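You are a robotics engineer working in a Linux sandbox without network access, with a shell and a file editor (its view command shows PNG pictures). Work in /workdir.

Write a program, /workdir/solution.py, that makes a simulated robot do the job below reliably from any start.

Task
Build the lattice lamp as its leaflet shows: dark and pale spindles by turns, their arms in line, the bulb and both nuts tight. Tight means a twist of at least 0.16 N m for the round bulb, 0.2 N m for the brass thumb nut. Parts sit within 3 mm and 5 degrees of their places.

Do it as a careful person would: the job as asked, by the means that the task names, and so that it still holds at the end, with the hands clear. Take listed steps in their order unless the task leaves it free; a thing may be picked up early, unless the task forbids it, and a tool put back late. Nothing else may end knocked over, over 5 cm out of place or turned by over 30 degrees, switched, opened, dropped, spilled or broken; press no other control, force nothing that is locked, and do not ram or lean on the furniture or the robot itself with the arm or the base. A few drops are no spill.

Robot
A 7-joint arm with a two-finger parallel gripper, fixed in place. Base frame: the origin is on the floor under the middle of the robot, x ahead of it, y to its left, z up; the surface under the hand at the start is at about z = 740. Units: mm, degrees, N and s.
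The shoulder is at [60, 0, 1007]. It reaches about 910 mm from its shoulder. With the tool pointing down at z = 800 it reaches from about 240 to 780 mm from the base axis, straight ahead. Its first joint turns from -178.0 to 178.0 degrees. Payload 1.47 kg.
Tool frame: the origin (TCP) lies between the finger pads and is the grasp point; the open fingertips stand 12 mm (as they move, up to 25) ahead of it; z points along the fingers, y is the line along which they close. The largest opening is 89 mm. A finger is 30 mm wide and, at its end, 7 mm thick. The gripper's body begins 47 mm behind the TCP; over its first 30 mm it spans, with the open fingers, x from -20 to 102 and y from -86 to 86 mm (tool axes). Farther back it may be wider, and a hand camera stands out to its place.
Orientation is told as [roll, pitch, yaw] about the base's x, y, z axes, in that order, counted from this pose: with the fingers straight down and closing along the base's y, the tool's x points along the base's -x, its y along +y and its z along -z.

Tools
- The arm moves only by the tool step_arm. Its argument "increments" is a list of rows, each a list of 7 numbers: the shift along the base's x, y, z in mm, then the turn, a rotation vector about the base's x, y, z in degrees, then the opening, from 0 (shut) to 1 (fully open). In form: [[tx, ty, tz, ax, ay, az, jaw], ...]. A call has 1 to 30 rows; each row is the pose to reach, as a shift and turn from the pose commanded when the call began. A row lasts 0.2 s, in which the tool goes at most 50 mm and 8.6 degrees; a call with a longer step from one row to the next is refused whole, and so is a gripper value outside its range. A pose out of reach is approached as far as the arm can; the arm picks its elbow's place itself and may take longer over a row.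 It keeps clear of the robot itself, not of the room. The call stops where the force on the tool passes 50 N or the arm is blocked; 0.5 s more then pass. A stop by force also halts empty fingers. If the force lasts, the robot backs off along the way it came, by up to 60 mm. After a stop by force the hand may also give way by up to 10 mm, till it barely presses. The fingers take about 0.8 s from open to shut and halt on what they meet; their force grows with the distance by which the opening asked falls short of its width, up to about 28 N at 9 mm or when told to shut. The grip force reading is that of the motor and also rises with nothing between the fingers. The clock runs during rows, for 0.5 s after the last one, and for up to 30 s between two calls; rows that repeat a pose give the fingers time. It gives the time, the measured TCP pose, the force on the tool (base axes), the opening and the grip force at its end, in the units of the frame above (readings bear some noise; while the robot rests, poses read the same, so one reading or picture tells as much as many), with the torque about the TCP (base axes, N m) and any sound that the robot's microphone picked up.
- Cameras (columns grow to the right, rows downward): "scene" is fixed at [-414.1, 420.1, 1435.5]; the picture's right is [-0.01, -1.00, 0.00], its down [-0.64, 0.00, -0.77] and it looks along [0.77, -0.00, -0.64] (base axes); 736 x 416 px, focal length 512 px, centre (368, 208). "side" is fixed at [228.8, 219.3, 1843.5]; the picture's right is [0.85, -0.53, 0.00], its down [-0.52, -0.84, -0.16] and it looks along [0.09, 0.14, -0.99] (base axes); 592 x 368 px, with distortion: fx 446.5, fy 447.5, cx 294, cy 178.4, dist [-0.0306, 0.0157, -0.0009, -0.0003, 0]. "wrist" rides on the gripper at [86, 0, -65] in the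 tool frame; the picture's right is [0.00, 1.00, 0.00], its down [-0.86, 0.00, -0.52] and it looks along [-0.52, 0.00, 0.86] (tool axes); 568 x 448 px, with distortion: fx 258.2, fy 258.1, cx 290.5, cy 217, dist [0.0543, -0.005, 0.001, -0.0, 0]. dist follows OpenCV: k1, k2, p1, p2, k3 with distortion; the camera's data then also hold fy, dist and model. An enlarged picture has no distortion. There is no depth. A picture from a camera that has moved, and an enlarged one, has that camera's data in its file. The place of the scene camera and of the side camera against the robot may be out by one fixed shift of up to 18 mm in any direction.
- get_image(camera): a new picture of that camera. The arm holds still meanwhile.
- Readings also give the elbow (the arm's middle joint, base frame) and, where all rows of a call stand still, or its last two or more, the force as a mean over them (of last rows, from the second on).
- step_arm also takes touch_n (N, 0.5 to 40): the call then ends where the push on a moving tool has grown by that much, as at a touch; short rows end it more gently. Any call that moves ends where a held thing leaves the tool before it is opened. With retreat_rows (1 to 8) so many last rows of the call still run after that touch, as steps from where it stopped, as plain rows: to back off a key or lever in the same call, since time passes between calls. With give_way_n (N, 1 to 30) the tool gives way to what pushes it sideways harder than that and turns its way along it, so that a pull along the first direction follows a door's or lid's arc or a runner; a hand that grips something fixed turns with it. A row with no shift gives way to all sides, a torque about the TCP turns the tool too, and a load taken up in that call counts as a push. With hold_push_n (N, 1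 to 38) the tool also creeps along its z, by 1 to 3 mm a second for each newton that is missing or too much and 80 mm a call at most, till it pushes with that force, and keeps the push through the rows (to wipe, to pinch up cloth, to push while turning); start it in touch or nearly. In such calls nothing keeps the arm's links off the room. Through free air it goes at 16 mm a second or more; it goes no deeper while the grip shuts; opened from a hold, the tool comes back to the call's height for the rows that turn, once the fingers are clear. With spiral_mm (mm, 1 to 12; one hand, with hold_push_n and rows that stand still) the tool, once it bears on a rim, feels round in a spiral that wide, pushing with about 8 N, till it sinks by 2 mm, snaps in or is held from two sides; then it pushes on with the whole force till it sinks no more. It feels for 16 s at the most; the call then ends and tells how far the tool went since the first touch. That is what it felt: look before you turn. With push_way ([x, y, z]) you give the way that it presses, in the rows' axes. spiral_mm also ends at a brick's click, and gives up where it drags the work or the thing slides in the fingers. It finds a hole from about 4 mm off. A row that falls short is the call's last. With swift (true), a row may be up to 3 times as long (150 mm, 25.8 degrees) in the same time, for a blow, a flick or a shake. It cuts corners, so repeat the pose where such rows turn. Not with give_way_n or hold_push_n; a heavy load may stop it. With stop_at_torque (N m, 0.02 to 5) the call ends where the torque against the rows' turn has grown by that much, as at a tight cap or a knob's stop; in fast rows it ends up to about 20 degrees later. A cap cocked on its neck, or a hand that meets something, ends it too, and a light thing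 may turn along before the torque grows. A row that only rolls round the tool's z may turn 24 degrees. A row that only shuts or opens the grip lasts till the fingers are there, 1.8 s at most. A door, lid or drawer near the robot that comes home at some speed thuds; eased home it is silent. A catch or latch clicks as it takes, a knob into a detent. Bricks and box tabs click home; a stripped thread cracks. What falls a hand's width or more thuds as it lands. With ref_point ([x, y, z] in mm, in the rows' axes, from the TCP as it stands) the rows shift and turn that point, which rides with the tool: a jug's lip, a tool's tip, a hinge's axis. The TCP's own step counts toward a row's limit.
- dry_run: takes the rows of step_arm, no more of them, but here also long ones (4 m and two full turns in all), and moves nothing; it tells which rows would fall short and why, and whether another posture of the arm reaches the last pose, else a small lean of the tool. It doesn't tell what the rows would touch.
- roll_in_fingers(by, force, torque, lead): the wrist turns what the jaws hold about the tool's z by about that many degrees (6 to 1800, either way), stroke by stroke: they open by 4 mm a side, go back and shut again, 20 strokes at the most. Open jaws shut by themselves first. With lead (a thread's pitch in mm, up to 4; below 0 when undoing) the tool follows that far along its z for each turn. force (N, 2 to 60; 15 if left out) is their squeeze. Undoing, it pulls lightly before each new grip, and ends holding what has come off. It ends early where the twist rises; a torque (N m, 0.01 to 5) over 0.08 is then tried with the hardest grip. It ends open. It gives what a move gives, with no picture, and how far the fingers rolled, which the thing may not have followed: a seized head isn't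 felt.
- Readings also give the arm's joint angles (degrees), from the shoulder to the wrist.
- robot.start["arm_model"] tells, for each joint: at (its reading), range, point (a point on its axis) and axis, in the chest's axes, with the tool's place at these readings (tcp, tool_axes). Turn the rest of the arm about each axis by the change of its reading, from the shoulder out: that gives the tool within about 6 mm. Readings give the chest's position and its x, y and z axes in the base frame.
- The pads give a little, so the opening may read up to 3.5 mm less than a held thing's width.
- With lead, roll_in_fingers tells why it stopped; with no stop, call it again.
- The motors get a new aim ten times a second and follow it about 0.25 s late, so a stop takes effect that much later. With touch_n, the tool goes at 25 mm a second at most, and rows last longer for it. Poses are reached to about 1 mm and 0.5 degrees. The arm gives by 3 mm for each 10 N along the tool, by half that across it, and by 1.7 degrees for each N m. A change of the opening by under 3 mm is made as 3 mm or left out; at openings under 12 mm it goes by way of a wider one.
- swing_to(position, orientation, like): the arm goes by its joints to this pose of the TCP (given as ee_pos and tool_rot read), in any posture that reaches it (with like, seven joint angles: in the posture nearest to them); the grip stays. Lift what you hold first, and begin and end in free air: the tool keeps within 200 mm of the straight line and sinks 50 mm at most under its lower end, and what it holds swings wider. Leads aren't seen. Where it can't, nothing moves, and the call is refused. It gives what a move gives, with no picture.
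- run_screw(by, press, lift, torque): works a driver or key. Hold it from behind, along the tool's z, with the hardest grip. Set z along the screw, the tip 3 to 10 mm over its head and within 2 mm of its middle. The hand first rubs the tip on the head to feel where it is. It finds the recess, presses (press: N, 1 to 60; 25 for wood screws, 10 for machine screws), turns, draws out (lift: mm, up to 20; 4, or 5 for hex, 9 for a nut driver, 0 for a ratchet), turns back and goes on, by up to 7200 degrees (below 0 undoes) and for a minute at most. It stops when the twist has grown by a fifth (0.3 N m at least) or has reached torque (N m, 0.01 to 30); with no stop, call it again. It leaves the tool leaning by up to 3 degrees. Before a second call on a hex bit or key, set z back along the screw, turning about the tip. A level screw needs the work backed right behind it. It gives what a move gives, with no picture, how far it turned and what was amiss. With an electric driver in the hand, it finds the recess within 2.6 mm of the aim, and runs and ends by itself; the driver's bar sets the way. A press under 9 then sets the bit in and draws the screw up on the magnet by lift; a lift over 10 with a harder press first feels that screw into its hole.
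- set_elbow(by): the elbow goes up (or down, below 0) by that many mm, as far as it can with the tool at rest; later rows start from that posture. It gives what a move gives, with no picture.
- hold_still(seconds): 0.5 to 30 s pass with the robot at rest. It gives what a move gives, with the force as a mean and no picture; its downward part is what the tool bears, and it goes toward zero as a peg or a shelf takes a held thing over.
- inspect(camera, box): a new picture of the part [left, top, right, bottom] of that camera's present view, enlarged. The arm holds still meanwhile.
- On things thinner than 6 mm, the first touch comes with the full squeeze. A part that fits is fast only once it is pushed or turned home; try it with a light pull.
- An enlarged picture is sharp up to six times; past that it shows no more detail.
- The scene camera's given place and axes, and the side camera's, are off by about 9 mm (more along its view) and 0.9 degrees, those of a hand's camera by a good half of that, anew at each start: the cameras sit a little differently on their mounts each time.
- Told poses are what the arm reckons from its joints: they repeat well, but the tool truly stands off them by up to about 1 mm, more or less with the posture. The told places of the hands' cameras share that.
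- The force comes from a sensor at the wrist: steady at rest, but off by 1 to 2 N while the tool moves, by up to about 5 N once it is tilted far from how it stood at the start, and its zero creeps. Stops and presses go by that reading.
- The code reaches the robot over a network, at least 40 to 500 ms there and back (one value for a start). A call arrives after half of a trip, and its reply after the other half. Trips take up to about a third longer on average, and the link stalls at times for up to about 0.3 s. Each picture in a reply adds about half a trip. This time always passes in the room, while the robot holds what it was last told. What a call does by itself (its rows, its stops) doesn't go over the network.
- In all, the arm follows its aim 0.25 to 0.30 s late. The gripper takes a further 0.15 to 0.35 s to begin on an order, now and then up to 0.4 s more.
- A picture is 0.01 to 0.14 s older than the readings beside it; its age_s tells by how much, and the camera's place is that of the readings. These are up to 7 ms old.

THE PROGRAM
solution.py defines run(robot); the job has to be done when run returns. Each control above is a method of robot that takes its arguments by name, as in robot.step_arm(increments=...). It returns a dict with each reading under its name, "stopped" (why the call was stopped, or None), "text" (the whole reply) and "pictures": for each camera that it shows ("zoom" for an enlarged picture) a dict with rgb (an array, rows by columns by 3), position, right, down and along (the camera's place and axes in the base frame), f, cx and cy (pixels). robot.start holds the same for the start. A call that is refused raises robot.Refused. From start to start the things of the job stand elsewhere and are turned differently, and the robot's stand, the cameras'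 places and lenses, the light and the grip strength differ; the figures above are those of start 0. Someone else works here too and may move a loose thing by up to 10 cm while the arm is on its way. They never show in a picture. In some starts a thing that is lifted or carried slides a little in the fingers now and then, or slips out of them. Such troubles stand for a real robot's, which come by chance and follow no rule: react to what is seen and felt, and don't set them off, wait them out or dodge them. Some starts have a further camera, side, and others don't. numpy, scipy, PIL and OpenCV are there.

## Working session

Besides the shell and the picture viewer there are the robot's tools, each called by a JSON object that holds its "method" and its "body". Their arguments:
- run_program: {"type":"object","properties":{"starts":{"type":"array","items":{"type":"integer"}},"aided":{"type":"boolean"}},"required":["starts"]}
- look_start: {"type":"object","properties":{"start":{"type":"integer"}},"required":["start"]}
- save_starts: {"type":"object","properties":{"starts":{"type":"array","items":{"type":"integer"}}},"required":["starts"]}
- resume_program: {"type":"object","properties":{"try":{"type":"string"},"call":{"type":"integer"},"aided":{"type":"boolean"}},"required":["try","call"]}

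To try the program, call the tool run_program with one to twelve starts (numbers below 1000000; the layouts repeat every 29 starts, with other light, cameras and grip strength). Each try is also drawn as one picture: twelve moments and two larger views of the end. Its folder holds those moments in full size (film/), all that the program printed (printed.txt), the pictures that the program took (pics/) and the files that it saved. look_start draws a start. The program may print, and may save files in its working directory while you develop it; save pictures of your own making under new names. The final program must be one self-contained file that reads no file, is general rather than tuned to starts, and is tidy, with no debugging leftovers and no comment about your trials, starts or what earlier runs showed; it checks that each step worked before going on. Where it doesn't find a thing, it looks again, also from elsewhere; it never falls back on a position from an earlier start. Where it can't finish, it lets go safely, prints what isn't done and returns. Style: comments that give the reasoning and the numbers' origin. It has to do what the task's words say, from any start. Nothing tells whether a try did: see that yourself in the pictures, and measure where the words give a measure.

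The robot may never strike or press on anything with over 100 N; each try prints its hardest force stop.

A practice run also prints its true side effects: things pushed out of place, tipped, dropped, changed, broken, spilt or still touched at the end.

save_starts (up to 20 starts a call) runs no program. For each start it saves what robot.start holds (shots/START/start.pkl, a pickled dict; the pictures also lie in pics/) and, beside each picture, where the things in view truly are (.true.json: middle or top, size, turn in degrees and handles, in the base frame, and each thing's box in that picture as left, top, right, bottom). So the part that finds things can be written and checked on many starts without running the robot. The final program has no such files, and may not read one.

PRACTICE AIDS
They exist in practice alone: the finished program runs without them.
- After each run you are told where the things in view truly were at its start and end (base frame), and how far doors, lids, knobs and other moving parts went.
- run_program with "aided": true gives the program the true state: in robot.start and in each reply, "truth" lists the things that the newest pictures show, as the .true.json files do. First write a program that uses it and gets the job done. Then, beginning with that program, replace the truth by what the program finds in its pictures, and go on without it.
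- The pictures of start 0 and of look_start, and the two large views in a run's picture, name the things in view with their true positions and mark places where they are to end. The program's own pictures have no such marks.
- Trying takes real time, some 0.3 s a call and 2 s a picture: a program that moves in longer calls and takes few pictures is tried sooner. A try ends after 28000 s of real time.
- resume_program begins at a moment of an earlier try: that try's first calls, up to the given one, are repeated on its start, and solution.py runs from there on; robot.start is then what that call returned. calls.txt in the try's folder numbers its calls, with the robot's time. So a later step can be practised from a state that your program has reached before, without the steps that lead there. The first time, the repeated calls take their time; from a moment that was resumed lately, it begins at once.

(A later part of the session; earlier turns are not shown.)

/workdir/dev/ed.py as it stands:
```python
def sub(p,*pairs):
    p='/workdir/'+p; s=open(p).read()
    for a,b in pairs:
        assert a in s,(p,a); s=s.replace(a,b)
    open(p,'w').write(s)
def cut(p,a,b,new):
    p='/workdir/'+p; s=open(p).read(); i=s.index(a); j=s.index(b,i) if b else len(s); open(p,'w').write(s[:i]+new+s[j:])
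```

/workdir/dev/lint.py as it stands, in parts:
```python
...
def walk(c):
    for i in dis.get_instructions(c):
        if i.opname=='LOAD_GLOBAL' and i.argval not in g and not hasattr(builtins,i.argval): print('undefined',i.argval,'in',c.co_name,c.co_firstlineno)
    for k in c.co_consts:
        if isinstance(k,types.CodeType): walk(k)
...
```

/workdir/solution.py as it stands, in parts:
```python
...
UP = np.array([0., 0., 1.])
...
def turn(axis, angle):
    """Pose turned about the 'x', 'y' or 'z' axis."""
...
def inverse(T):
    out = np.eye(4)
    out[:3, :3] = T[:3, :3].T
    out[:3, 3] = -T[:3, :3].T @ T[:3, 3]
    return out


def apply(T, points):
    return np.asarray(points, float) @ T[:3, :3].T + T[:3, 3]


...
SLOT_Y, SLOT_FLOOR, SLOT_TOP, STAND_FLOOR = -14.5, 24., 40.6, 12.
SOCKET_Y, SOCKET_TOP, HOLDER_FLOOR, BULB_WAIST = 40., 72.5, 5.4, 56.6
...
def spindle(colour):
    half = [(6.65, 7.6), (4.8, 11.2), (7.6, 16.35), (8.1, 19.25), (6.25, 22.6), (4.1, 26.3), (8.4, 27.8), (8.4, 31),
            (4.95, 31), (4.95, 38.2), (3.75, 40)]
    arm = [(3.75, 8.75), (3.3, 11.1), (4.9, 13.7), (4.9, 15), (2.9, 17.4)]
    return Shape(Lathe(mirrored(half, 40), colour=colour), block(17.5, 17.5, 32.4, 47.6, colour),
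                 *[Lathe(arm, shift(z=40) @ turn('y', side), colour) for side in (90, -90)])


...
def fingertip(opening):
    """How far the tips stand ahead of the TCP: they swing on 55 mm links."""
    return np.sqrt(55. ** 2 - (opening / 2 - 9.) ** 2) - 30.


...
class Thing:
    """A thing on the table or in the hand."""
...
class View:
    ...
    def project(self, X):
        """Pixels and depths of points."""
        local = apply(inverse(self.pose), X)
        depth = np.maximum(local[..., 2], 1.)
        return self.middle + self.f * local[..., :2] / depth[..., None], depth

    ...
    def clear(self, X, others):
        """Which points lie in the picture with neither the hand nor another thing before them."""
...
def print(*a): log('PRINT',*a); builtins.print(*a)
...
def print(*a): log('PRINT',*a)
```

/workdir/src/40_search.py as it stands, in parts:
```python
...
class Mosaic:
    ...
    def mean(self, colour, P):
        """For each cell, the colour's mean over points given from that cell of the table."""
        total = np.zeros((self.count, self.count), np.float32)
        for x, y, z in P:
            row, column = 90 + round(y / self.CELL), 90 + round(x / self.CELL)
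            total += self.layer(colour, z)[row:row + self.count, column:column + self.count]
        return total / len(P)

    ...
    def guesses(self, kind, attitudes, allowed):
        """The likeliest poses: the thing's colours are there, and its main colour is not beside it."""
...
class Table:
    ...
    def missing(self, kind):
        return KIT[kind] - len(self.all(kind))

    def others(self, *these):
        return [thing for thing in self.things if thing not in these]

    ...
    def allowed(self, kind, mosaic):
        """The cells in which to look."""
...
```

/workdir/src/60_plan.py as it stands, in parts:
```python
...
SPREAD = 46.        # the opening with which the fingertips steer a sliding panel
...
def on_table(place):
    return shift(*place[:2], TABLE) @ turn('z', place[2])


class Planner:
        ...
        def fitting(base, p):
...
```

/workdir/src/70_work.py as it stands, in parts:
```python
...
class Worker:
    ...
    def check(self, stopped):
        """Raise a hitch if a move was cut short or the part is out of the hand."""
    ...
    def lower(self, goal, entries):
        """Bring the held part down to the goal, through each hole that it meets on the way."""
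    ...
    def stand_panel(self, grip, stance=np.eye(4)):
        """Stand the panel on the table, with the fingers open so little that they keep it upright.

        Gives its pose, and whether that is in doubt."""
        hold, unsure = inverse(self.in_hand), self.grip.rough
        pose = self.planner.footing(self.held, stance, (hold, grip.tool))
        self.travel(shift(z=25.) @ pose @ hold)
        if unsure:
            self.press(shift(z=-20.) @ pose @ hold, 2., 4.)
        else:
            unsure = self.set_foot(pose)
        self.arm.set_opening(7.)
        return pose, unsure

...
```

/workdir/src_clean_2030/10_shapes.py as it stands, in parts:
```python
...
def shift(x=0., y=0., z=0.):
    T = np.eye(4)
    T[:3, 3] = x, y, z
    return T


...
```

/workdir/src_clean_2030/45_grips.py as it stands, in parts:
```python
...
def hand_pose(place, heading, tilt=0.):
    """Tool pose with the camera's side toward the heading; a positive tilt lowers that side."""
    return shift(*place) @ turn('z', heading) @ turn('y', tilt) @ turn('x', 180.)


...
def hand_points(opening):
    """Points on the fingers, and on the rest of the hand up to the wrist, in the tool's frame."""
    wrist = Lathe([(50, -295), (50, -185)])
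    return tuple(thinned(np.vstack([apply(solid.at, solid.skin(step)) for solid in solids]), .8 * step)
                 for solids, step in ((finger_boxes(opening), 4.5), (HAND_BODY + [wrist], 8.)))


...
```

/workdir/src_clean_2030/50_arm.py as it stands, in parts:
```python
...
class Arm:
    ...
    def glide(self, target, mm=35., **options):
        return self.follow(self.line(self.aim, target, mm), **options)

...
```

View /workdir/v/m.png

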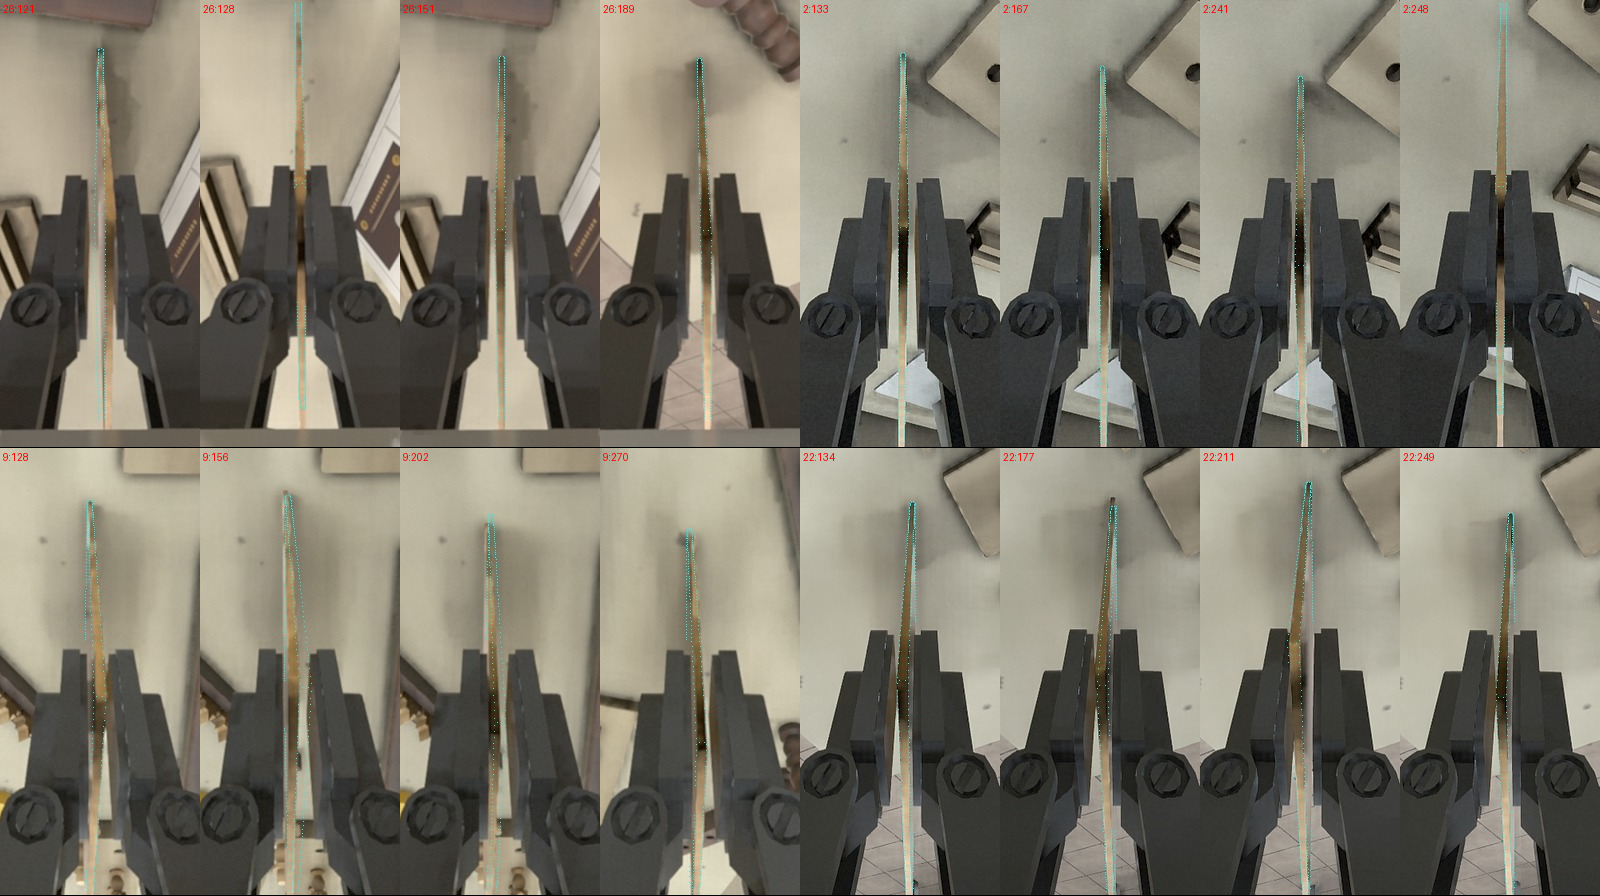

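```bash
cd /workdir && cat > /tmp/e.py <<'EOF'
exec(open('dev/ed.py').read())
sub('src/70_work.py',
("""        if unsure:
            self.check(arm.glide(pose @ shift(z=-5.) @ grip.tool, 10.))""","""        for _ in range(2 * unsure):     # one look corrects 25 mm at most
            self.check(arm.glide(pose @ shift(z=-5.) @ grip.tool, 10.))"""))
EOF
python3 /tmp/e.py; grep -n '.\{127,\}' src/*.py
```

```text
src/40_search.py:53:        Over each cell of its colour it is let down until it touches; a long part rests where no other lean brings it lower."""
src/40_search.py:70:                heights.append((ground[(rows * len(coloured) + columns)[:, None] + steps] - np.float32(P[lowest, 2])).max(axis=1))
src/40_search.py:247:        height = {'panel': STAND_FLOOR, 'bulb': HOLDER_FLOOR}.get(thing.kind, height)      # these stand in a groove or hole only
src/40_search.py:327:                               (('bulb', 'nut', 'post', 'dark spindle', 'pale spindle'), [self.trials] + [self.fallen] * close)):
src/40_search.py:328:            trials = [trial for kind in kinds if self.missing(kind) for finder in finders for trial in finder(kind, mosaic, views)]
src/40_search.py:353:            allowed &= ~mosaic.cells_in(apply(leaflet.pose, [[x, y, 0] for x in (-210 - rim, 210 + rim) for y in (-rim, 400)]))
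src/40_search.py:359:            guesses = ((Thing(kind, pose), colour) for pose, colour in mosaic.guesses(kind, attitudes, self.allowed(kind, mosaic)))
src/40_search.py:402:        seen = [sample(view.colour(colour)[..., None], view.project(core[view.clear(core, self.things)])[0]) for view in views]
src/45_grips.py:63:    """Lists of grips of about one width each: across any bulge from any side, by a long part's ends, and across a nut's rims."""
src/60_plan.py:62:        return cost.min(axis=1), np.array([T[k] @ inverse(grip.tool) for T, k, grip in zip(tools, cost.argmin(axis=1), options)])
src/60_plan.py:99:                 and all(other.shape.distance(apply(inverse(other.pose), p + 18 * UP)) > 12 for other in table.others(thing, base))]
src/60_plan.py:119:            stations = ((extra, base, fitting(base, p)) for base, p in sorted(places, key=lambda place: self.detour(thing, place[1])))
src/60_plan.py:170:        leans = np.array([shift(*-min(apply(T, fingers[fingers[:, 2] > fingertip(0.) - 1.]), key=lambda p: p[2])) @ T for T in leans])
src/60_plan.py:178:            blocked = sum((other.shape.distance(apply(inverse(other.pose), path.reshape(-1, 3))) < -1.).mean() for other in others
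src/60_plan.py:180:            cost = start + 40. * blocked + sum(self.costs(relief, shift(*share * way) @ tools, 2., 30.) for share in (.5, 1.)) / 2
src/60_plan.py:185:                    best = best._replace(cost=cost.min(), source=tools[cost.argmin()], goal=shift(*way) @ tools[cost.argmin()])
src/60_plan.py:221:        """Places, as x, y and yaw, at which the flat panel juts 38 mm over the table's edge, each with the cost of taking it."""
src/60_plan.py:244:            return np.array([on_table(a + t * change) for t in np.linspace(0, 1, int(np.abs(change * [1, 1, 2]).max() / mm) + 2)])
src/60_plan.py:257:        hands = np.array([hand_pose((0, 0, panel.centre[2] - TABLE + 1.5), heading, tilt) @ shift(16. * np.sign(tilt), 0, -fingertip(SPREAD))
src/60_plan.py:261:            worst = np.max([self.costs(relief, shift(z=9.) @ pose @ hands, SPREAD, 30.) for pose in poses], axis=0) + 3. * hands[:, 2, 2]
src/60_plan.py:263:                return Plan(cost, panel, None, poses[0] @ hands[worst.argmin()], poses[-1] @ hands[worst.argmin()], None, False)
src/60_plan.py:267:        """A tool pose for laying the held part on the open table, where it has room to roll; the hand may lean less than now."""
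src/60_plan.py:270:        lowest = np.vstack([apply(in_hand, thing.shape.skin), hand_points(round(gap))[0] + [0, 0, 2.5]])     # the tips stay clear
src/60_plan.py:314:        cost += np.maximum(self.arm.shoulder[0] - 100. - tools[:, 0, 3], 0.) / 20.      # behind itself the robot may block the arm
src/70_work.py:418:        """Draw a part under the fingertips to where it can be taken; they follow it down if it rolls or slides off something."""
src/80_build.py:146:            goal = self.planner.rate(Relief(self.table.others(self.held)), 'panel', goal @ place.before, [self.grip], 30.)[1][0]
src/80_build.py:257:            return (spindle.pose @ turn('z', side) @ hand_pose((np.sign(yaw) * along, 8.75 + out, 40.), 90. * np.sign(tilt), tilt)
```

```bash
cd /workdir && sed -n 1,40p src/10_shapes.py; grep -n '#' src/10_shapes.py src/20_models.py src/30_vision.py | cut -c1-190; sed -n 1,175p src/40_search.py | grep -n '#\|"""' | cut -c1-170
```

```text
"""Build the lattice lamp: bulb, two rows of posts and spindles with their rails, two nuts and the panel.

Every thing is found by fitting its shape to the hand camera's pictures.  Each part is looked at before it is
taken, in the hand, and in its place; it goes into its hole by feel.  After any hitch the surroundings are
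looked at anew, what has fallen or moved is searched for, and the work goes on from the first step undone.
"""
import collections
import contextlib
import functools
import itertools

import numpy as np
import cv2
from scipy import ndimage
from scipy.spatial import ConvexHull
from scipy.spatial.transform import Rotation

# ---------------------------------------------------------------------------
# Geometry.  Lengths are mm, angles degrees, forces N.  A pose is a 4x4 matrix.
# ---------------------------------------------------------------------------
UP = np.array([0., 0., 1.])


def unit(v):
    v = np.asarray(v, float)
    return v / np.maximum(np.linalg.norm(v, axis=-1, keepdims=True), 1e-9)


def wrap(angle):
    return (angle + 180.) % 360. - 180.


def bearing(v):
    return np.degrees(np.arctan2(v[1], v[0]))


def angle_between(a, b):
    return np.degrees(np.arccos(np.clip(np.dot(unit(a), unit(b)), -1., 1.)))


src/10_shapes.py:18:# ---------------------------------------------------------------------------
src/10_shapes.py:19:# Geometry.  Lengths are mm, angles degrees, forces N.  A pose is a 4x4 matrix.
src/10_shapes.py:20:# ---------------------------------------------------------------------------
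src/10_shapes.py:152:            crease = self.normal[i - 1] @ self.normal[i] < .75      # bends by over 41 degrees
src/20_models.py:3:# ---------------------------------------------------------------------------
src/20_models.py:4:# The kit and the hand, as measured in enlarged pictures.  A thing's origin is the middle of
src/20_models.py:5:# its foot, with z up as it stands and x along its length.
src/20_models.py:6:# ---------------------------------------------------------------------------
src/20_models.py:8:ROW, PITCH, ROD_X, ROD_TOP = -42.5, 36., 103., 210.     # the lattice, in the plinth's frame
src/20_models.py:92:    Box((-14, 14), (-15, 15), (-33, -5), shift(86, 0, -65) @ turn('y', -31)),       # the camera
src/20_models.py:93:    Box((-75, -10), (-7, 7), (-30, -14), shift(86, 0, -65) @ turn('y', -31)),       # its stalk
src/30_vision.py:3:# ---------------------------------------------------------------------------
src/30_vision.py:4:# Seeing: shapes are fitted to the edges in the hand camera's pictures.
src/30_vision.py:5:# ---------------------------------------------------------------------------
src/30_vision.py:6:# Mean and spread of each material's log brightness, red over green and green over blue,
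src/30_vision.py:7:# counted from those of the table top.
src/30_vision.py:19:        self.place = None       # its place on the lamp, once it sits there
src/30_vision.py:49:        self.middle = np.array([picture['cx'], picture['cy']]) - .5     # told from the pixel's corner
src/30_vision.py:52:        self.low, self.high = np.zeros(2), self.size - 1.       # corners of the part that holds picture
src/30_vision.py:63:        # Logarithms make steps in brightness and hue independent of the light.
src/30_vision.py:68:        # Squaring the gradient as a complex number keeps its line but not its sign.
src/30_vision.py:135:            self._soft = dict(list(self._soft.items())[-2:])        # each takes 2 MB
src/30_vision.py:159:            odds['amber'] = odds['amber'] + odds['brass']       # lying in full light, the panel is as yellow as that
src/30_vision.py:188:    # Neighbouring points share their errors, so a point counts as 2 px of noise.
src/30_vision.py:267:        scores[k] /= np.sqrt(count + 20)        # in units of what chance would give
src/30_vision.py:292:        self.table_tone = np.array([5.05, .03, .12], np.float32)    # the beige top in average light
src/30_vision.py:306:        prior[:6, :6] = doubt([5, 5, 5, .6, .6, .6])      # the mount's stated scatter
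3:# ---------------------------------------------------------------------------
4:# Finding things: colours that agree across many pictures give guesses, edges decide.
5:# ---------------------------------------------------------------------------
7:    """The pictures' colours, projected onto level planes and averaged."""
24:        """The chance of the colour in each cell at this height over the table."""
32:                # Slanting rays count less, and those near the horizon not at all.
43:        """For each cell, the colour's mean over points given from that cell of the table."""
51:        """Where a fallen part may lie, on or against anything: for each attitude, the places of its centre.
53:        Over each cell of its colour it is let down until it touches; a long part rests where no other lean brings it lower."""
57:        P = P[P[:, 2] < 50.]        # what is higher may overhang
77:        """The likeliest poses: the thing's colours are there, and its main colour is not beside it."""
94:    """Points well inside each material of a shape, and points level with the main one's beside it."""
113:    """A pose about the thing's centre; a lying spindle has its arms level."""
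118:    """Usual ways in which a thing rests; each is a list of poses about its centre's place on the table."""
135:    """For a thing that lies about flat on the table, the pose in which it lies quite flat."""
138:    propped = 'spindle' in thing.kind and abs(thing.pose[2, 0]) > .2        # by one of its arms
145:    """The pictures that show most of the thing, and from nearest."""
152:    """Whether two things reach into each other, further than a tenon into its hole."""
159:LEVEL = doubt([8, 8, .3, .1, .1, 6])        # for a thing that rests on something level
161:THERE = .39     # from several sides, a thing shows over half of its edges and an empty place under 0.3
165:    """What is known of the things on the table."""
172:        self.rejected = []      # what the last search took for a missing thing, but could not bear out
173:        self.refuted = []       # what a close look showed not to be there
```

```bash
cd /workdir && cat src/*.py > /tmp/before.py && cat > /tmp/e.py <<'EOF'
exec(open('dev/ed.py').read())
sub('src/40_search.py',
('''        Over each cell of its colour it is let down until it touches; a long part rests where no other lean brings it lower."""''',
 '''        Over each cell of its colour it is let down until it touches; a long part rests where no
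        other lean brings it lower."""'''),
("""heights.append((ground[(rows * len(coloured) + columns)[:, None] + steps] - np.float32(P[lowest, 2])).max(axis=1))""",
 """heights.append((ground[(rows * len(coloured) + columns)[:, None] + steps]
                                - np.float32(P[lowest, 2])).max(axis=1))"""),
("""        height = {'panel': STAND_FLOOR, 'bulb': HOLDER_FLOOR}.get(thing.kind, height)      # these stand in a groove or hole only
""","""        # The panel and the bulb are taken to stand in their groove or hole.
        height = {'panel': STAND_FLOOR, 'bulb': HOLDER_FLOOR}.get(thing.kind, height)
"""),
("""'dark spindle', 'pale spindle'), [self.trials] + [self.fallen] * close)):""","""'dark spindle', 'pale spindle'),
                                [self.trials] + [self.fallen] * close)):"""),
("""if self.missing(kind) for finder in finders for trial in finder(kind, mosaic, views)]""","""if self.missing(kind)
                      for finder in finders for trial in finder(kind, mosaic, views)]"""),
("""apply(leaflet.pose, [[x, y, 0] for x in (-210 - rim, 210 + rim) for y in (-rim, 400)]))""","""apply(leaflet.pose, [[x, y, 0] for x in (-210 - rim, 210 + rim)
                                                             for y in (-rim, 400)]))"""),
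("""guesses = ((Thing(kind, pose), colour) for pose, colour in mosaic.guesses(kind, attitudes, self.allowed(kind, mosaic)))""",
 """guesses = ((Thing(kind, pose), colour)
                       for pose, colour in mosaic.guesses(kind, attitudes, self.allowed(kind, mosaic)))"""),
("""view.project(core[view.clear(core, self.things)])[0]) for view in views]""","""view.project(core[view.clear(core, self.things)])[0])
                for view in views]"""))
sub('src/45_grips.py',
('''"""Lists of grips of about one width each: across any bulge from any side, by a long part's ends, and across a nut's rims."""''',
 '''"""Lists of grips of about one width each: across any bulge, by a long part's ends, and across a nut's rims."""'''))
sub('src/60_plan.py',
("""np.array([T[k] @ inverse(grip.tool) for T, k, grip in zip(tools, cost.argmin(axis=1), options)])""","""np.array([T[k] @ inverse(grip.tool)
                                           for T, k, grip in zip(tools, cost.argmin(axis=1), options)])"""),
("""p + 18 * UP)) > 12 for other in table.others(thing, base))]""","""p + 18 * UP)) > 12
                         for other in table.others(thing, base))]"""),
("""stations = ((extra, base, fitting(base, p)) for base, p in sorted""","""stations = ((extra, base, fitting(base, p))
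                        for base, p in sorted"""),
("""key=lambda p: p[2])) @ T for T in leans])""","""key=lambda p: p[2])) @ T
                          for T in leans])"""),
("""< -1.).mean() for other in others
""","""< -1.).mean()
                          for other in others
"""),
("""@ tools, 2., 30.) for share in (.5, 1.)) / 2""","""@ tools, 2., 30.)
                                               for share in (.5, 1.)) / 2"""),
("""source=tools[cost.argmin()], goal=shift(*way) @ tools[cost.argmin()])""","""source=tools[cost.argmin()],
                                         goal=shift(*way) @ tools[cost.argmin()])"""),
('''"""Places, as x, y and yaw, at which the flat panel juts 38 mm over the table's edge, each with the cost of taking it."""''',
 '''"""Places (x, y, yaw) at which the flat panel juts 38 mm over the table's edge, each with the cost of taking it."""'''),
("""return np.array([on_table(a + t * change) for t in""","""return np.array([on_table(a + t * change)
                             for t in"""),
("""heading, tilt) @ shift(16. * np.sign(tilt), 0, -fingertip(SPREAD))
""","""heading, tilt)
                          @ shift(16. * np.sign(tilt), 0, -fingertip(SPREAD))
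"""),
("""SPREAD, 30.) for pose in poses], axis=0) + 3. * hands[:, 2, 2]""","""SPREAD, 30.) for pose in poses],
                           axis=0) + 3. * hands[:, 2, 2]"""),
("""poses[-1] @ hands[worst.argmin()], None, False)""","""poses[-1] @ hands[worst.argmin()],
                            None, False)"""),
('''"""A tool pose for laying the held part on the open table, where it has room to roll; the hand may lean less than now."""''',
 '''"""A tool pose for laying the held part on the open table, with room to roll; the hand may lean less than now."""'''),
("""        lowest = np.vstack([apply(in_hand, thing.shape.skin), hand_points(round(gap))[0] + [0, 0, 2.5]])     # the tips stay clear
""","""        # The fingertips are to stay 2.5 mm clear of the table.
        lowest = np.vstack([apply(in_hand, thing.shape.skin), hand_points(round(gap))[0] + [0, 0, 2.5]])
"""),
("""        cost += np.maximum(self.arm.shoulder[0] - 100. - tools[:, 0, 3], 0.) / 20.      # behind itself the robot may block the arm
""","""        # Behind itself the robot may block the arm.
        cost += np.maximum(self.arm.shoulder[0] - 100. - tools[:, 0, 3], 0.) / 20.
"""))
sub('src/70_work.py',
('''they follow it down if it rolls or slides off something."""''','''they follow it down if it slides off something."""'''))
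sub('src/80_build.py',
("""'panel', goal @ place.before, [self.grip], 30.)[1][0]""","""'panel', goal @ place.before,
                                     [self.grip], 30.)[1][0]"""),
("""return (spindle.pose @ turn('z', side) @ hand_pose(""","""return (spindle.pose @ turn('z', side)
                    @ hand_pose("""))
EOF
python3 /tmp/e.py && bash build.sh && python3 - <<'EOF'
import ast
def d(f):
    t=ast.parse(open(f).read())
    for n in ast.walk(t):
        if isinstance(n,(ast.FunctionDef,ast.ClassDef,ast.Module)) and ast.get_docstring(n): n.body[0].value.value=''
    return ast.dump(t)
print('same code:',d('/tmp/before.py')==d('/workdir/solution.py'), max(map(len,open('/workdir/solution.py'))))
EOF
grep -c 'development harness' solution.py; cp solution.py clean_2200.py; cp -r src src_clean_2200
```

```text
same code: True 127
0
```

```bash
cd /workdir && cmp solution.py clean_2200.py && echo same && wc -l solution.py && python3 -c "import ast;ast.parse(open('solution.py').read());print('ok')"
```

```text
same
2760 solution.py
ok
```

{"method": "run_program", "body": {"starts": [122,123,124,125,126]}}

```text
start 122: the program ran to its end; ended at 2697 s after 1561 calls; force stops 0; side effects: none; picture: runs/052_start122/film.png
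truly, at the start (base frame, mm): weighted lamp plinth middle [439.0, 363.0, 845.0], turned -39.0 degrees; dark spindle middle [275.0, 794.0, 780.0], turned -102.0 degrees; dark spindle middle [257.0, 694.0, 791.0], turned -49.0 degrees; dark spindle middle [354.0, 716.0, 780.0], turned -40.0 degrees; dark spindle middle [409.0, 682.0, 780.0], turned -177.0 degrees; dark spindle middle [455.0, 558.0, 780.0], turned -68.0 degrees; pale spindle middle [576.0, 221.0, 791.0], turned -46.0 degrees; pale spindle middle [609.0, 186.0, 791.0], turned -46.0 degrees; pale spindle middle [579.0, 118.0, 780.0], turned -162.0 degrees; pale spindle middle [676.0, 117.0, 791.0], turned -46.0 degrees; pale spindle middle [706.0, -33.0, 780.0], turned 145.0 degrees; bored post middle [90.0, 620.0, 771.0], turned -60.0 degrees; bored post middle [232.0, 536.0, 783.0], turned 141.0 degrees; bored post middle [240.0, 479.0, 771.0], turned -166.0 degrees; bored post middle [547.0, 456.0, 771.0], turned 67.0 degrees; middle rail middle [139.0, 487.0, 750.0], turned -49.0 degrees
truly, at the end (base frame, mm): weighted lamp plinth middle [439.0, 363.0, 845.0], turned -39.0 degrees; dark spindle middle [412.0, 330.0, 813.0], turned -39.0 degrees; dark spindle middle [468.0, 285.0, 813.0], turned 141.0 degrees; dark spindle middle [354.0, 716.0, 780.0], turned -40.0 degrees; dark spindle middle [409.0, 682.0, 780.0], turned -177.0 degrees; dark spindle middle [356.0, 375.0, 813.0], turned -39.0 degrees; pale spindle middle [576.0, 221.0, 791.0], turned -46.0 degrees; pale spindle middle [609.0, 186.0, 791.0], turned -46.0 degrees; pale spindle middle [579.0, 118.0, 780.0], turned -162.0 degrees; pale spindle middle [384.0, 353.0, 813.0], turned 141.0 degrees; pale spindle middle [440.0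, 307.0, 813.0], turned -39.0 degrees; bored post middle [331.0, 395.0, 813.0], turned -86.0 degrees; bored post middle [169.0, 520.0, 751.0], turned 68.0 degrees; bored post middle [196.0, 480.0, 751.0], turned -92.0 degrees; bored post middle [492.0, 265.0, 813.0], turned 55.0 degrees; middle rail middle [215.0, 440.0, 777.0], turned -99.0 degrees
middle rail: the part slipped out
middle rail: no such part is to be seen
middle rail: no such part is to be seen
middle rail: the part is not where it was
not done: middle rail, upper left post, upper right post, upper spindle 5, upper spindle 1, upper spindle 4, upper spindle 3, upper spindle 2, top rail, left nut, right nut, panel

start 123: the program ran to its end; ended at 1976 s after 944 calls; force stops 0; side effects: none; picture: runs/052_start123/film.png
truly, at the start (base frame, mm): weighted lamp plinth middle [451.0, 309.0, 845.0], turned -45.0 degrees; dark spindle middle [239.0, 724.0, 780.0], turned 103.0 degrees; dark spindle middle [331.0, 667.0, 780.0], turned -99.0 degrees; dark spindle middle [364.0, 593.0, 780.0], turned 175.0 degrees; dark spindle middle [410.0, 614.0, 780.0], turned 139.0 degrees; dark spindle middle [368.0, 488.0, 791.0], turned -42.0 degrees; pale spindle middle [576.0, 158.0, 791.0], turned -51.0 degrees; pale spindle middle [607.0, 121.0, 791.0], turned -51.0 degrees; pale spindle middle [637.0, 84.0, 791.0], turned -51.0 degrees; pale spindle middle [788.0, 44.0, 780.0], turned -172.0 degrees; pale spindle middle [700.0, -88.0, 780.0], turned 158.0 degrees; bored post middle [322.0, 416.0, 771.0], turned 109.0 degrees; bored post middle [135.0, 339.0, 771.0], turned -175.0 degrees; bored post middle [193.0, 293.0, 771.0], turned -163.0 degrees; bored post middle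 [125.0, 636.0, 771.0], turned -70.0 degrees; middle rail middle [187.0, 432.0, 750.0], turned -41.0 degrees
truly, at the end (base frame, mm): weighted lamp plinth middle [451.0, 309.0, 845.0], turned -45.0 degrees; dark spindle middle [395.0, 305.0, 895.0], turned -45.0 degrees; dark spindle middle [421.0, 279.0, 813.0], turned -45.0 degrees; dark spindle middle [370.0, 330.0, 813.0], turned -45.0 degrees; dark spindle middle [447.0, 254.0, 895.0], turned 135.0 degrees; dark spindle middle [472.0, 228.0, 813.0], turned -45.0 degrees; pale spindle middle [446.0, 254.0, 813.0], turned 135.0 degrees; pale spindle middle [395.0, 305.0, 813.0], turned 135.0 degrees; pale spindle middle [472.0, 229.0, 895.0], turned -46.0 degrees; pale spindle middle [370.0, 330.0, 895.0], turned -45.0 degrees; pale spindle middle [421.0, 280.0, 895.0], turned 135.0 degrees; bored post middle [494.0, 206.0, 895.0], turned 107.0 degrees; bored post middle [494.0, 206.0, 813.0], turned -131.0 degrees; bored post middle [348.0, 353.0, 813.0], turned -175.0 degrees; bored post middle [348.0, 352.0, 895.0], turned -71.0 degrees; middle rail middle [421.0, 279.0, 854.0], turned -45.0 degrees
right nut: the part slipped out
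right nut: the nut was tipped up and is looked for anew
right nut: the nut was tipped up and is looked for anew
the lamp is built

start 124: the program ran to its end; ended at 1912 s after 879 calls; force stops 0; side effects: none; picture: runs/052_start124/film.png
truly, at the start (base frame, mm): weighted lamp plinth middle [540.0, 210.0, 845.0], turned -41.0 degrees; dark spindle middle [324.0, 535.0, 791.0], turned -44.0 degrees; dark spindle middle [402.0, 576.0, 780.0], turned 43.0 degrees; dark spindle middle [393.0, 468.0, 791.0], turned -44.0 degrees; dark spindle middle [508.0, 487.0, 780.0], turned 43.0 degrees; dark spindle middle [555.0, 364.0, 780.0], turned -96.0 degrees; pale spindle middle [708.0, 47.0, 791.0], turned -46.0 degrees; pale spindle middle [742.0, 13.0, 791.0], turned -46.0 degrees; pale spindle middle [775.0, -22.0, 791.0], turned -46.0 degrees; pale spindle middle [809.0, -56.0, 791.0], turned -46.0 degrees; pale spindle middle [804.0, -202.0, 780.0], turned 25.0 degrees; bored post middle [310.0, 210.0, 771.0], turned 135.0 degrees; bored post middle [317.0, 119.0, 771.0], turned -12.0 degrees; bored post middle [408.0, 393.0, 765.0], turned -101.0 degrees; bored post middle [521.0, 442.0, 771.0], turned 54.0 degrees; middle rail middle [282.0, 304.0, 750.0], turned -46.0 degrees
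truly, at the end (base frame, mm): weighted lamp plinth middle [540.0, 210.0, 845.0], turned -41.0 degrees; dark spindle middle [566.0, 131.0, 813.0], turned -41.0 degrees; dark spindle middle [540.0, 155.0, 895.0], turned -41.0 degrees; dark spindle middle [458.0, 225.0, 813.0], turned 139.0 degrees; dark spindle middle [485.0, 202.0, 895.0], turned -41.0 degrees; dark spindle middle [512.0, 178.0, 813.0], turned -41.0 degrees; pale spindle middle [539.0, 154.0, 813.0], turned 139.0 degrees; pale spindle middle [485.0, 202.0, 813.0], turned 139.0 degrees; pale spindle middle [567.0, 131.0, 895.0], turned -41.0 degrees; pale spindle middle [458.0, 225.0, 895.0], turned 139.0 degrees; pale spindle middle [512.0, 178.0, 895.0], turned -41.0 degrees; bored post middle [590.0, 110.0, 813.0], turned 152.0 degrees; bored post middle [434.0, 246.0, 813.0], turned -8.0 degrees; bored post middle [589.0, 110.0, 895.0], turned -38.0 degrees; bored post middle [434.0, 246.0, 895.0], turned 60.0 degrees; middle rail middle [512.0, 178.0, 854.0], turned -41.0 degrees
upper right post: the part is not seen to sit right
the lamp is built

start 125: the program ran to its end; ended at 4187 s after 1992 calls; force stops 2, the hardest at 51 N; side effects: none; picture: runs/052_start125/film.png
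truly, at the start (base frame, mm): weighted lamp plinth middle [534.0, 410.0, 845.0], turned -40.0 degrees; dark spindle middle [267.0, 764.0, 780.0], turned 30.0 degrees; dark spindle middle [358.0, 682.0, 780.0], turned -175.0 degrees; dark spindle middle [409.0, 659.0, 780.0], turned -174.0 degrees; dark spindle middle [347.0, 575.0, 791.0], turned -42.0 degrees; dark spindle middle [383.0, 543.0, 791.0], turned -42.0 degrees; pale spindle middle [535.0, 186.0, 780.0], turned 61.0 degrees; pale spindle middle [661.0, 120.0, 791.0], turned -46.0 degrees; pale spindle middle [694.0, 86.0, 791.0], turned -46.0 degrees; pale spindle middle [728.0, 51.0, 791.0], turned -46.0 degrees; pale spindle middle [762.0, 17.0, 791.0], turned -46.0 degrees; bored post middle [295.0, 507.0, 783.0], turned 116.0 degrees; bored post middle [229.0, 445.0, 771.0], turned 61.0 degrees; bored post middle [214.0, 337.0, 771.0], turned 0.0 degrees; bored post middle [153.0, 370.0, 771.0], turned -120.0 degrees; middle rail middle [106.0, 511.0, 750.0], turned -80.0 degrees
truly, at the end (base frame, mm): weighted lamp plinth middle [534.0, 410.0, 845.0], turned -40.0 degrees; dark spindle middle [479.0, 402.0, 895.0], turned 139.0 degrees; dark spindle middle [534.0, 355.0, 895.0], turned 139.0 degrees; dark spindle middle [506.0, 378.0, 813.0], turned 140.0 degrees; dark spindle middle [561.0, 332.0, 813.0], turned -40.0 degrees; dark spindle middle [452.0, 425.0, 813.0], turned 140.0 degrees; pale spindle middle [506.0, 378.0, 895.0], turned 139.0 degrees; pale spindle middle [479.0, 402.0, 813.0], turned -40.0 degrees; pale spindle middle [534.0, 355.0, 813.0], turned 140.0 degrees; pale spindle middle [451.0, 425.0, 895.0], turned -41.0 degrees; pale spindle middle [561.0, 332.0, 895.0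], turned -41.0 degrees; bored post middle [585.0, 312.0, 895.0], turned 116.0 degrees; bored post middle [428.0, 445.0, 895.0], turned 67.0 degrees; bored post middle [428.0, 444.0, 813.0], turned -25.0 degrees; bored post middle [585.0, 312.0, 813.0], turned -92.0 degrees; middle rail middle [506.0, 378.0, 854.0], turned -40.0 degrees
left nut: the fingers did not close on the part
panel: the panel does not go in
panel: stopped in row 5: the force on the tool passed its limit at 51 N (the readings are from after the stop); the commanded pose is now the measured one
panel: stopped in row 5: the force on the tool passed its limit at 51 N (the readings are from after the stop); the commanded pose is now the measured one
panel: stopped in row 6: the force on the tool changed by as much as was asked; the commanded pose now lies on the row's line, as far along as the tool got
panel: no such part is to be seen
panel: the part is not where it was
panel: no such part is to be seen
not done: panel

start 126: the program ran to its end; ended at 2017 s after 864 calls; force stops 0; side effects: none; picture: runs/052_start126/film.png
truly, at the start (base frame, mm): weighted lamp plinth middle [583.0, 282.0, 845.0], turned -137.0 degrees; dark spindle middle [376.0, 677.0, 780.0], turned 132.0 degrees; dark spindle middle [438.0, 619.0, 780.0], turned 174.0 degrees; dark spindle middle [397.0, 523.0, 791.0], turned -52.0 degrees; dark spindle middle [426.0, 485.0, 791.0], turned -52.0 degrees; dark spindle middle [489.0, 537.0, 780.0], turned -5.0 degrees; pale spindle middle [734.0, 95.0, 791.0], turned -50.0 degrees; pale spindle middle [670.0, 32.0, 780.0], turned 107.0 degrees; pale spindle middle [661.0, -22.0, 780.0], turned -27.0 degrees; pale spindle middle [827.0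, -14.0, 791.0], turned -50.0 degrees; pale spindle middle [858.0, -51.0, 791.0], turned -50.0 degrees; bored post middle [232.0, 646.0, 771.0], turned 76.0 degrees; bored post middle [173.0, 532.0, 783.0], turned 122.0 degrees; bored post middle [289.0, 204.0, 771.0], turned 88.0 degrees; bored post middle [407.0, 308.0, 771.0], turned -65.0 degrees; middle rail middle [174.0, 424.0, 750.0], turned 139.0 degrees
truly, at the end (base frame, mm): weighted lamp plinth middle [583.0, 282.0, 845.0], turned -137.0 degrees; dark spindle middle [527.0, 288.0, 895.0], turned 43.0 degrees; dark spindle middle [501.0, 264.0, 813.0], turned 43.0 degrees; dark spindle middle [554.0, 313.0, 813.0], turned 43.0 degrees; dark spindle middle [607.0, 362.0, 813.0], turned -137.0 degrees; dark spindle middle [580.0, 337.0, 895.0], turned 43.0 degrees; pale spindle middle [606.0, 362.0, 895.0], turned 43.0 degrees; pale spindle middle [580.0, 337.0, 813.0], turned -137.0 degrees; pale spindle middle [527.0, 288.0, 813.0], turned 43.0 degrees; pale spindle middle [501.0, 264.0, 895.0], turned -137.0 degrees; pale spindle middle [554.0, 313.0, 895.0], turned 42.0 degrees; bored post middle [629.0, 383.0, 895.0], turned 80.0 degrees; bored post middle [478.0, 243.0, 895.0], turned 115.0 degrees; bored post middle [478.0, 243.0, 813.0], turned 76.0 degrees; bored post middle [630.0, 383.0, 813.0], turned -174.0 degrees; middle rail middle [554.0, 313.0, 854.0], turned -137.0 degrees
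the lamp is built
```

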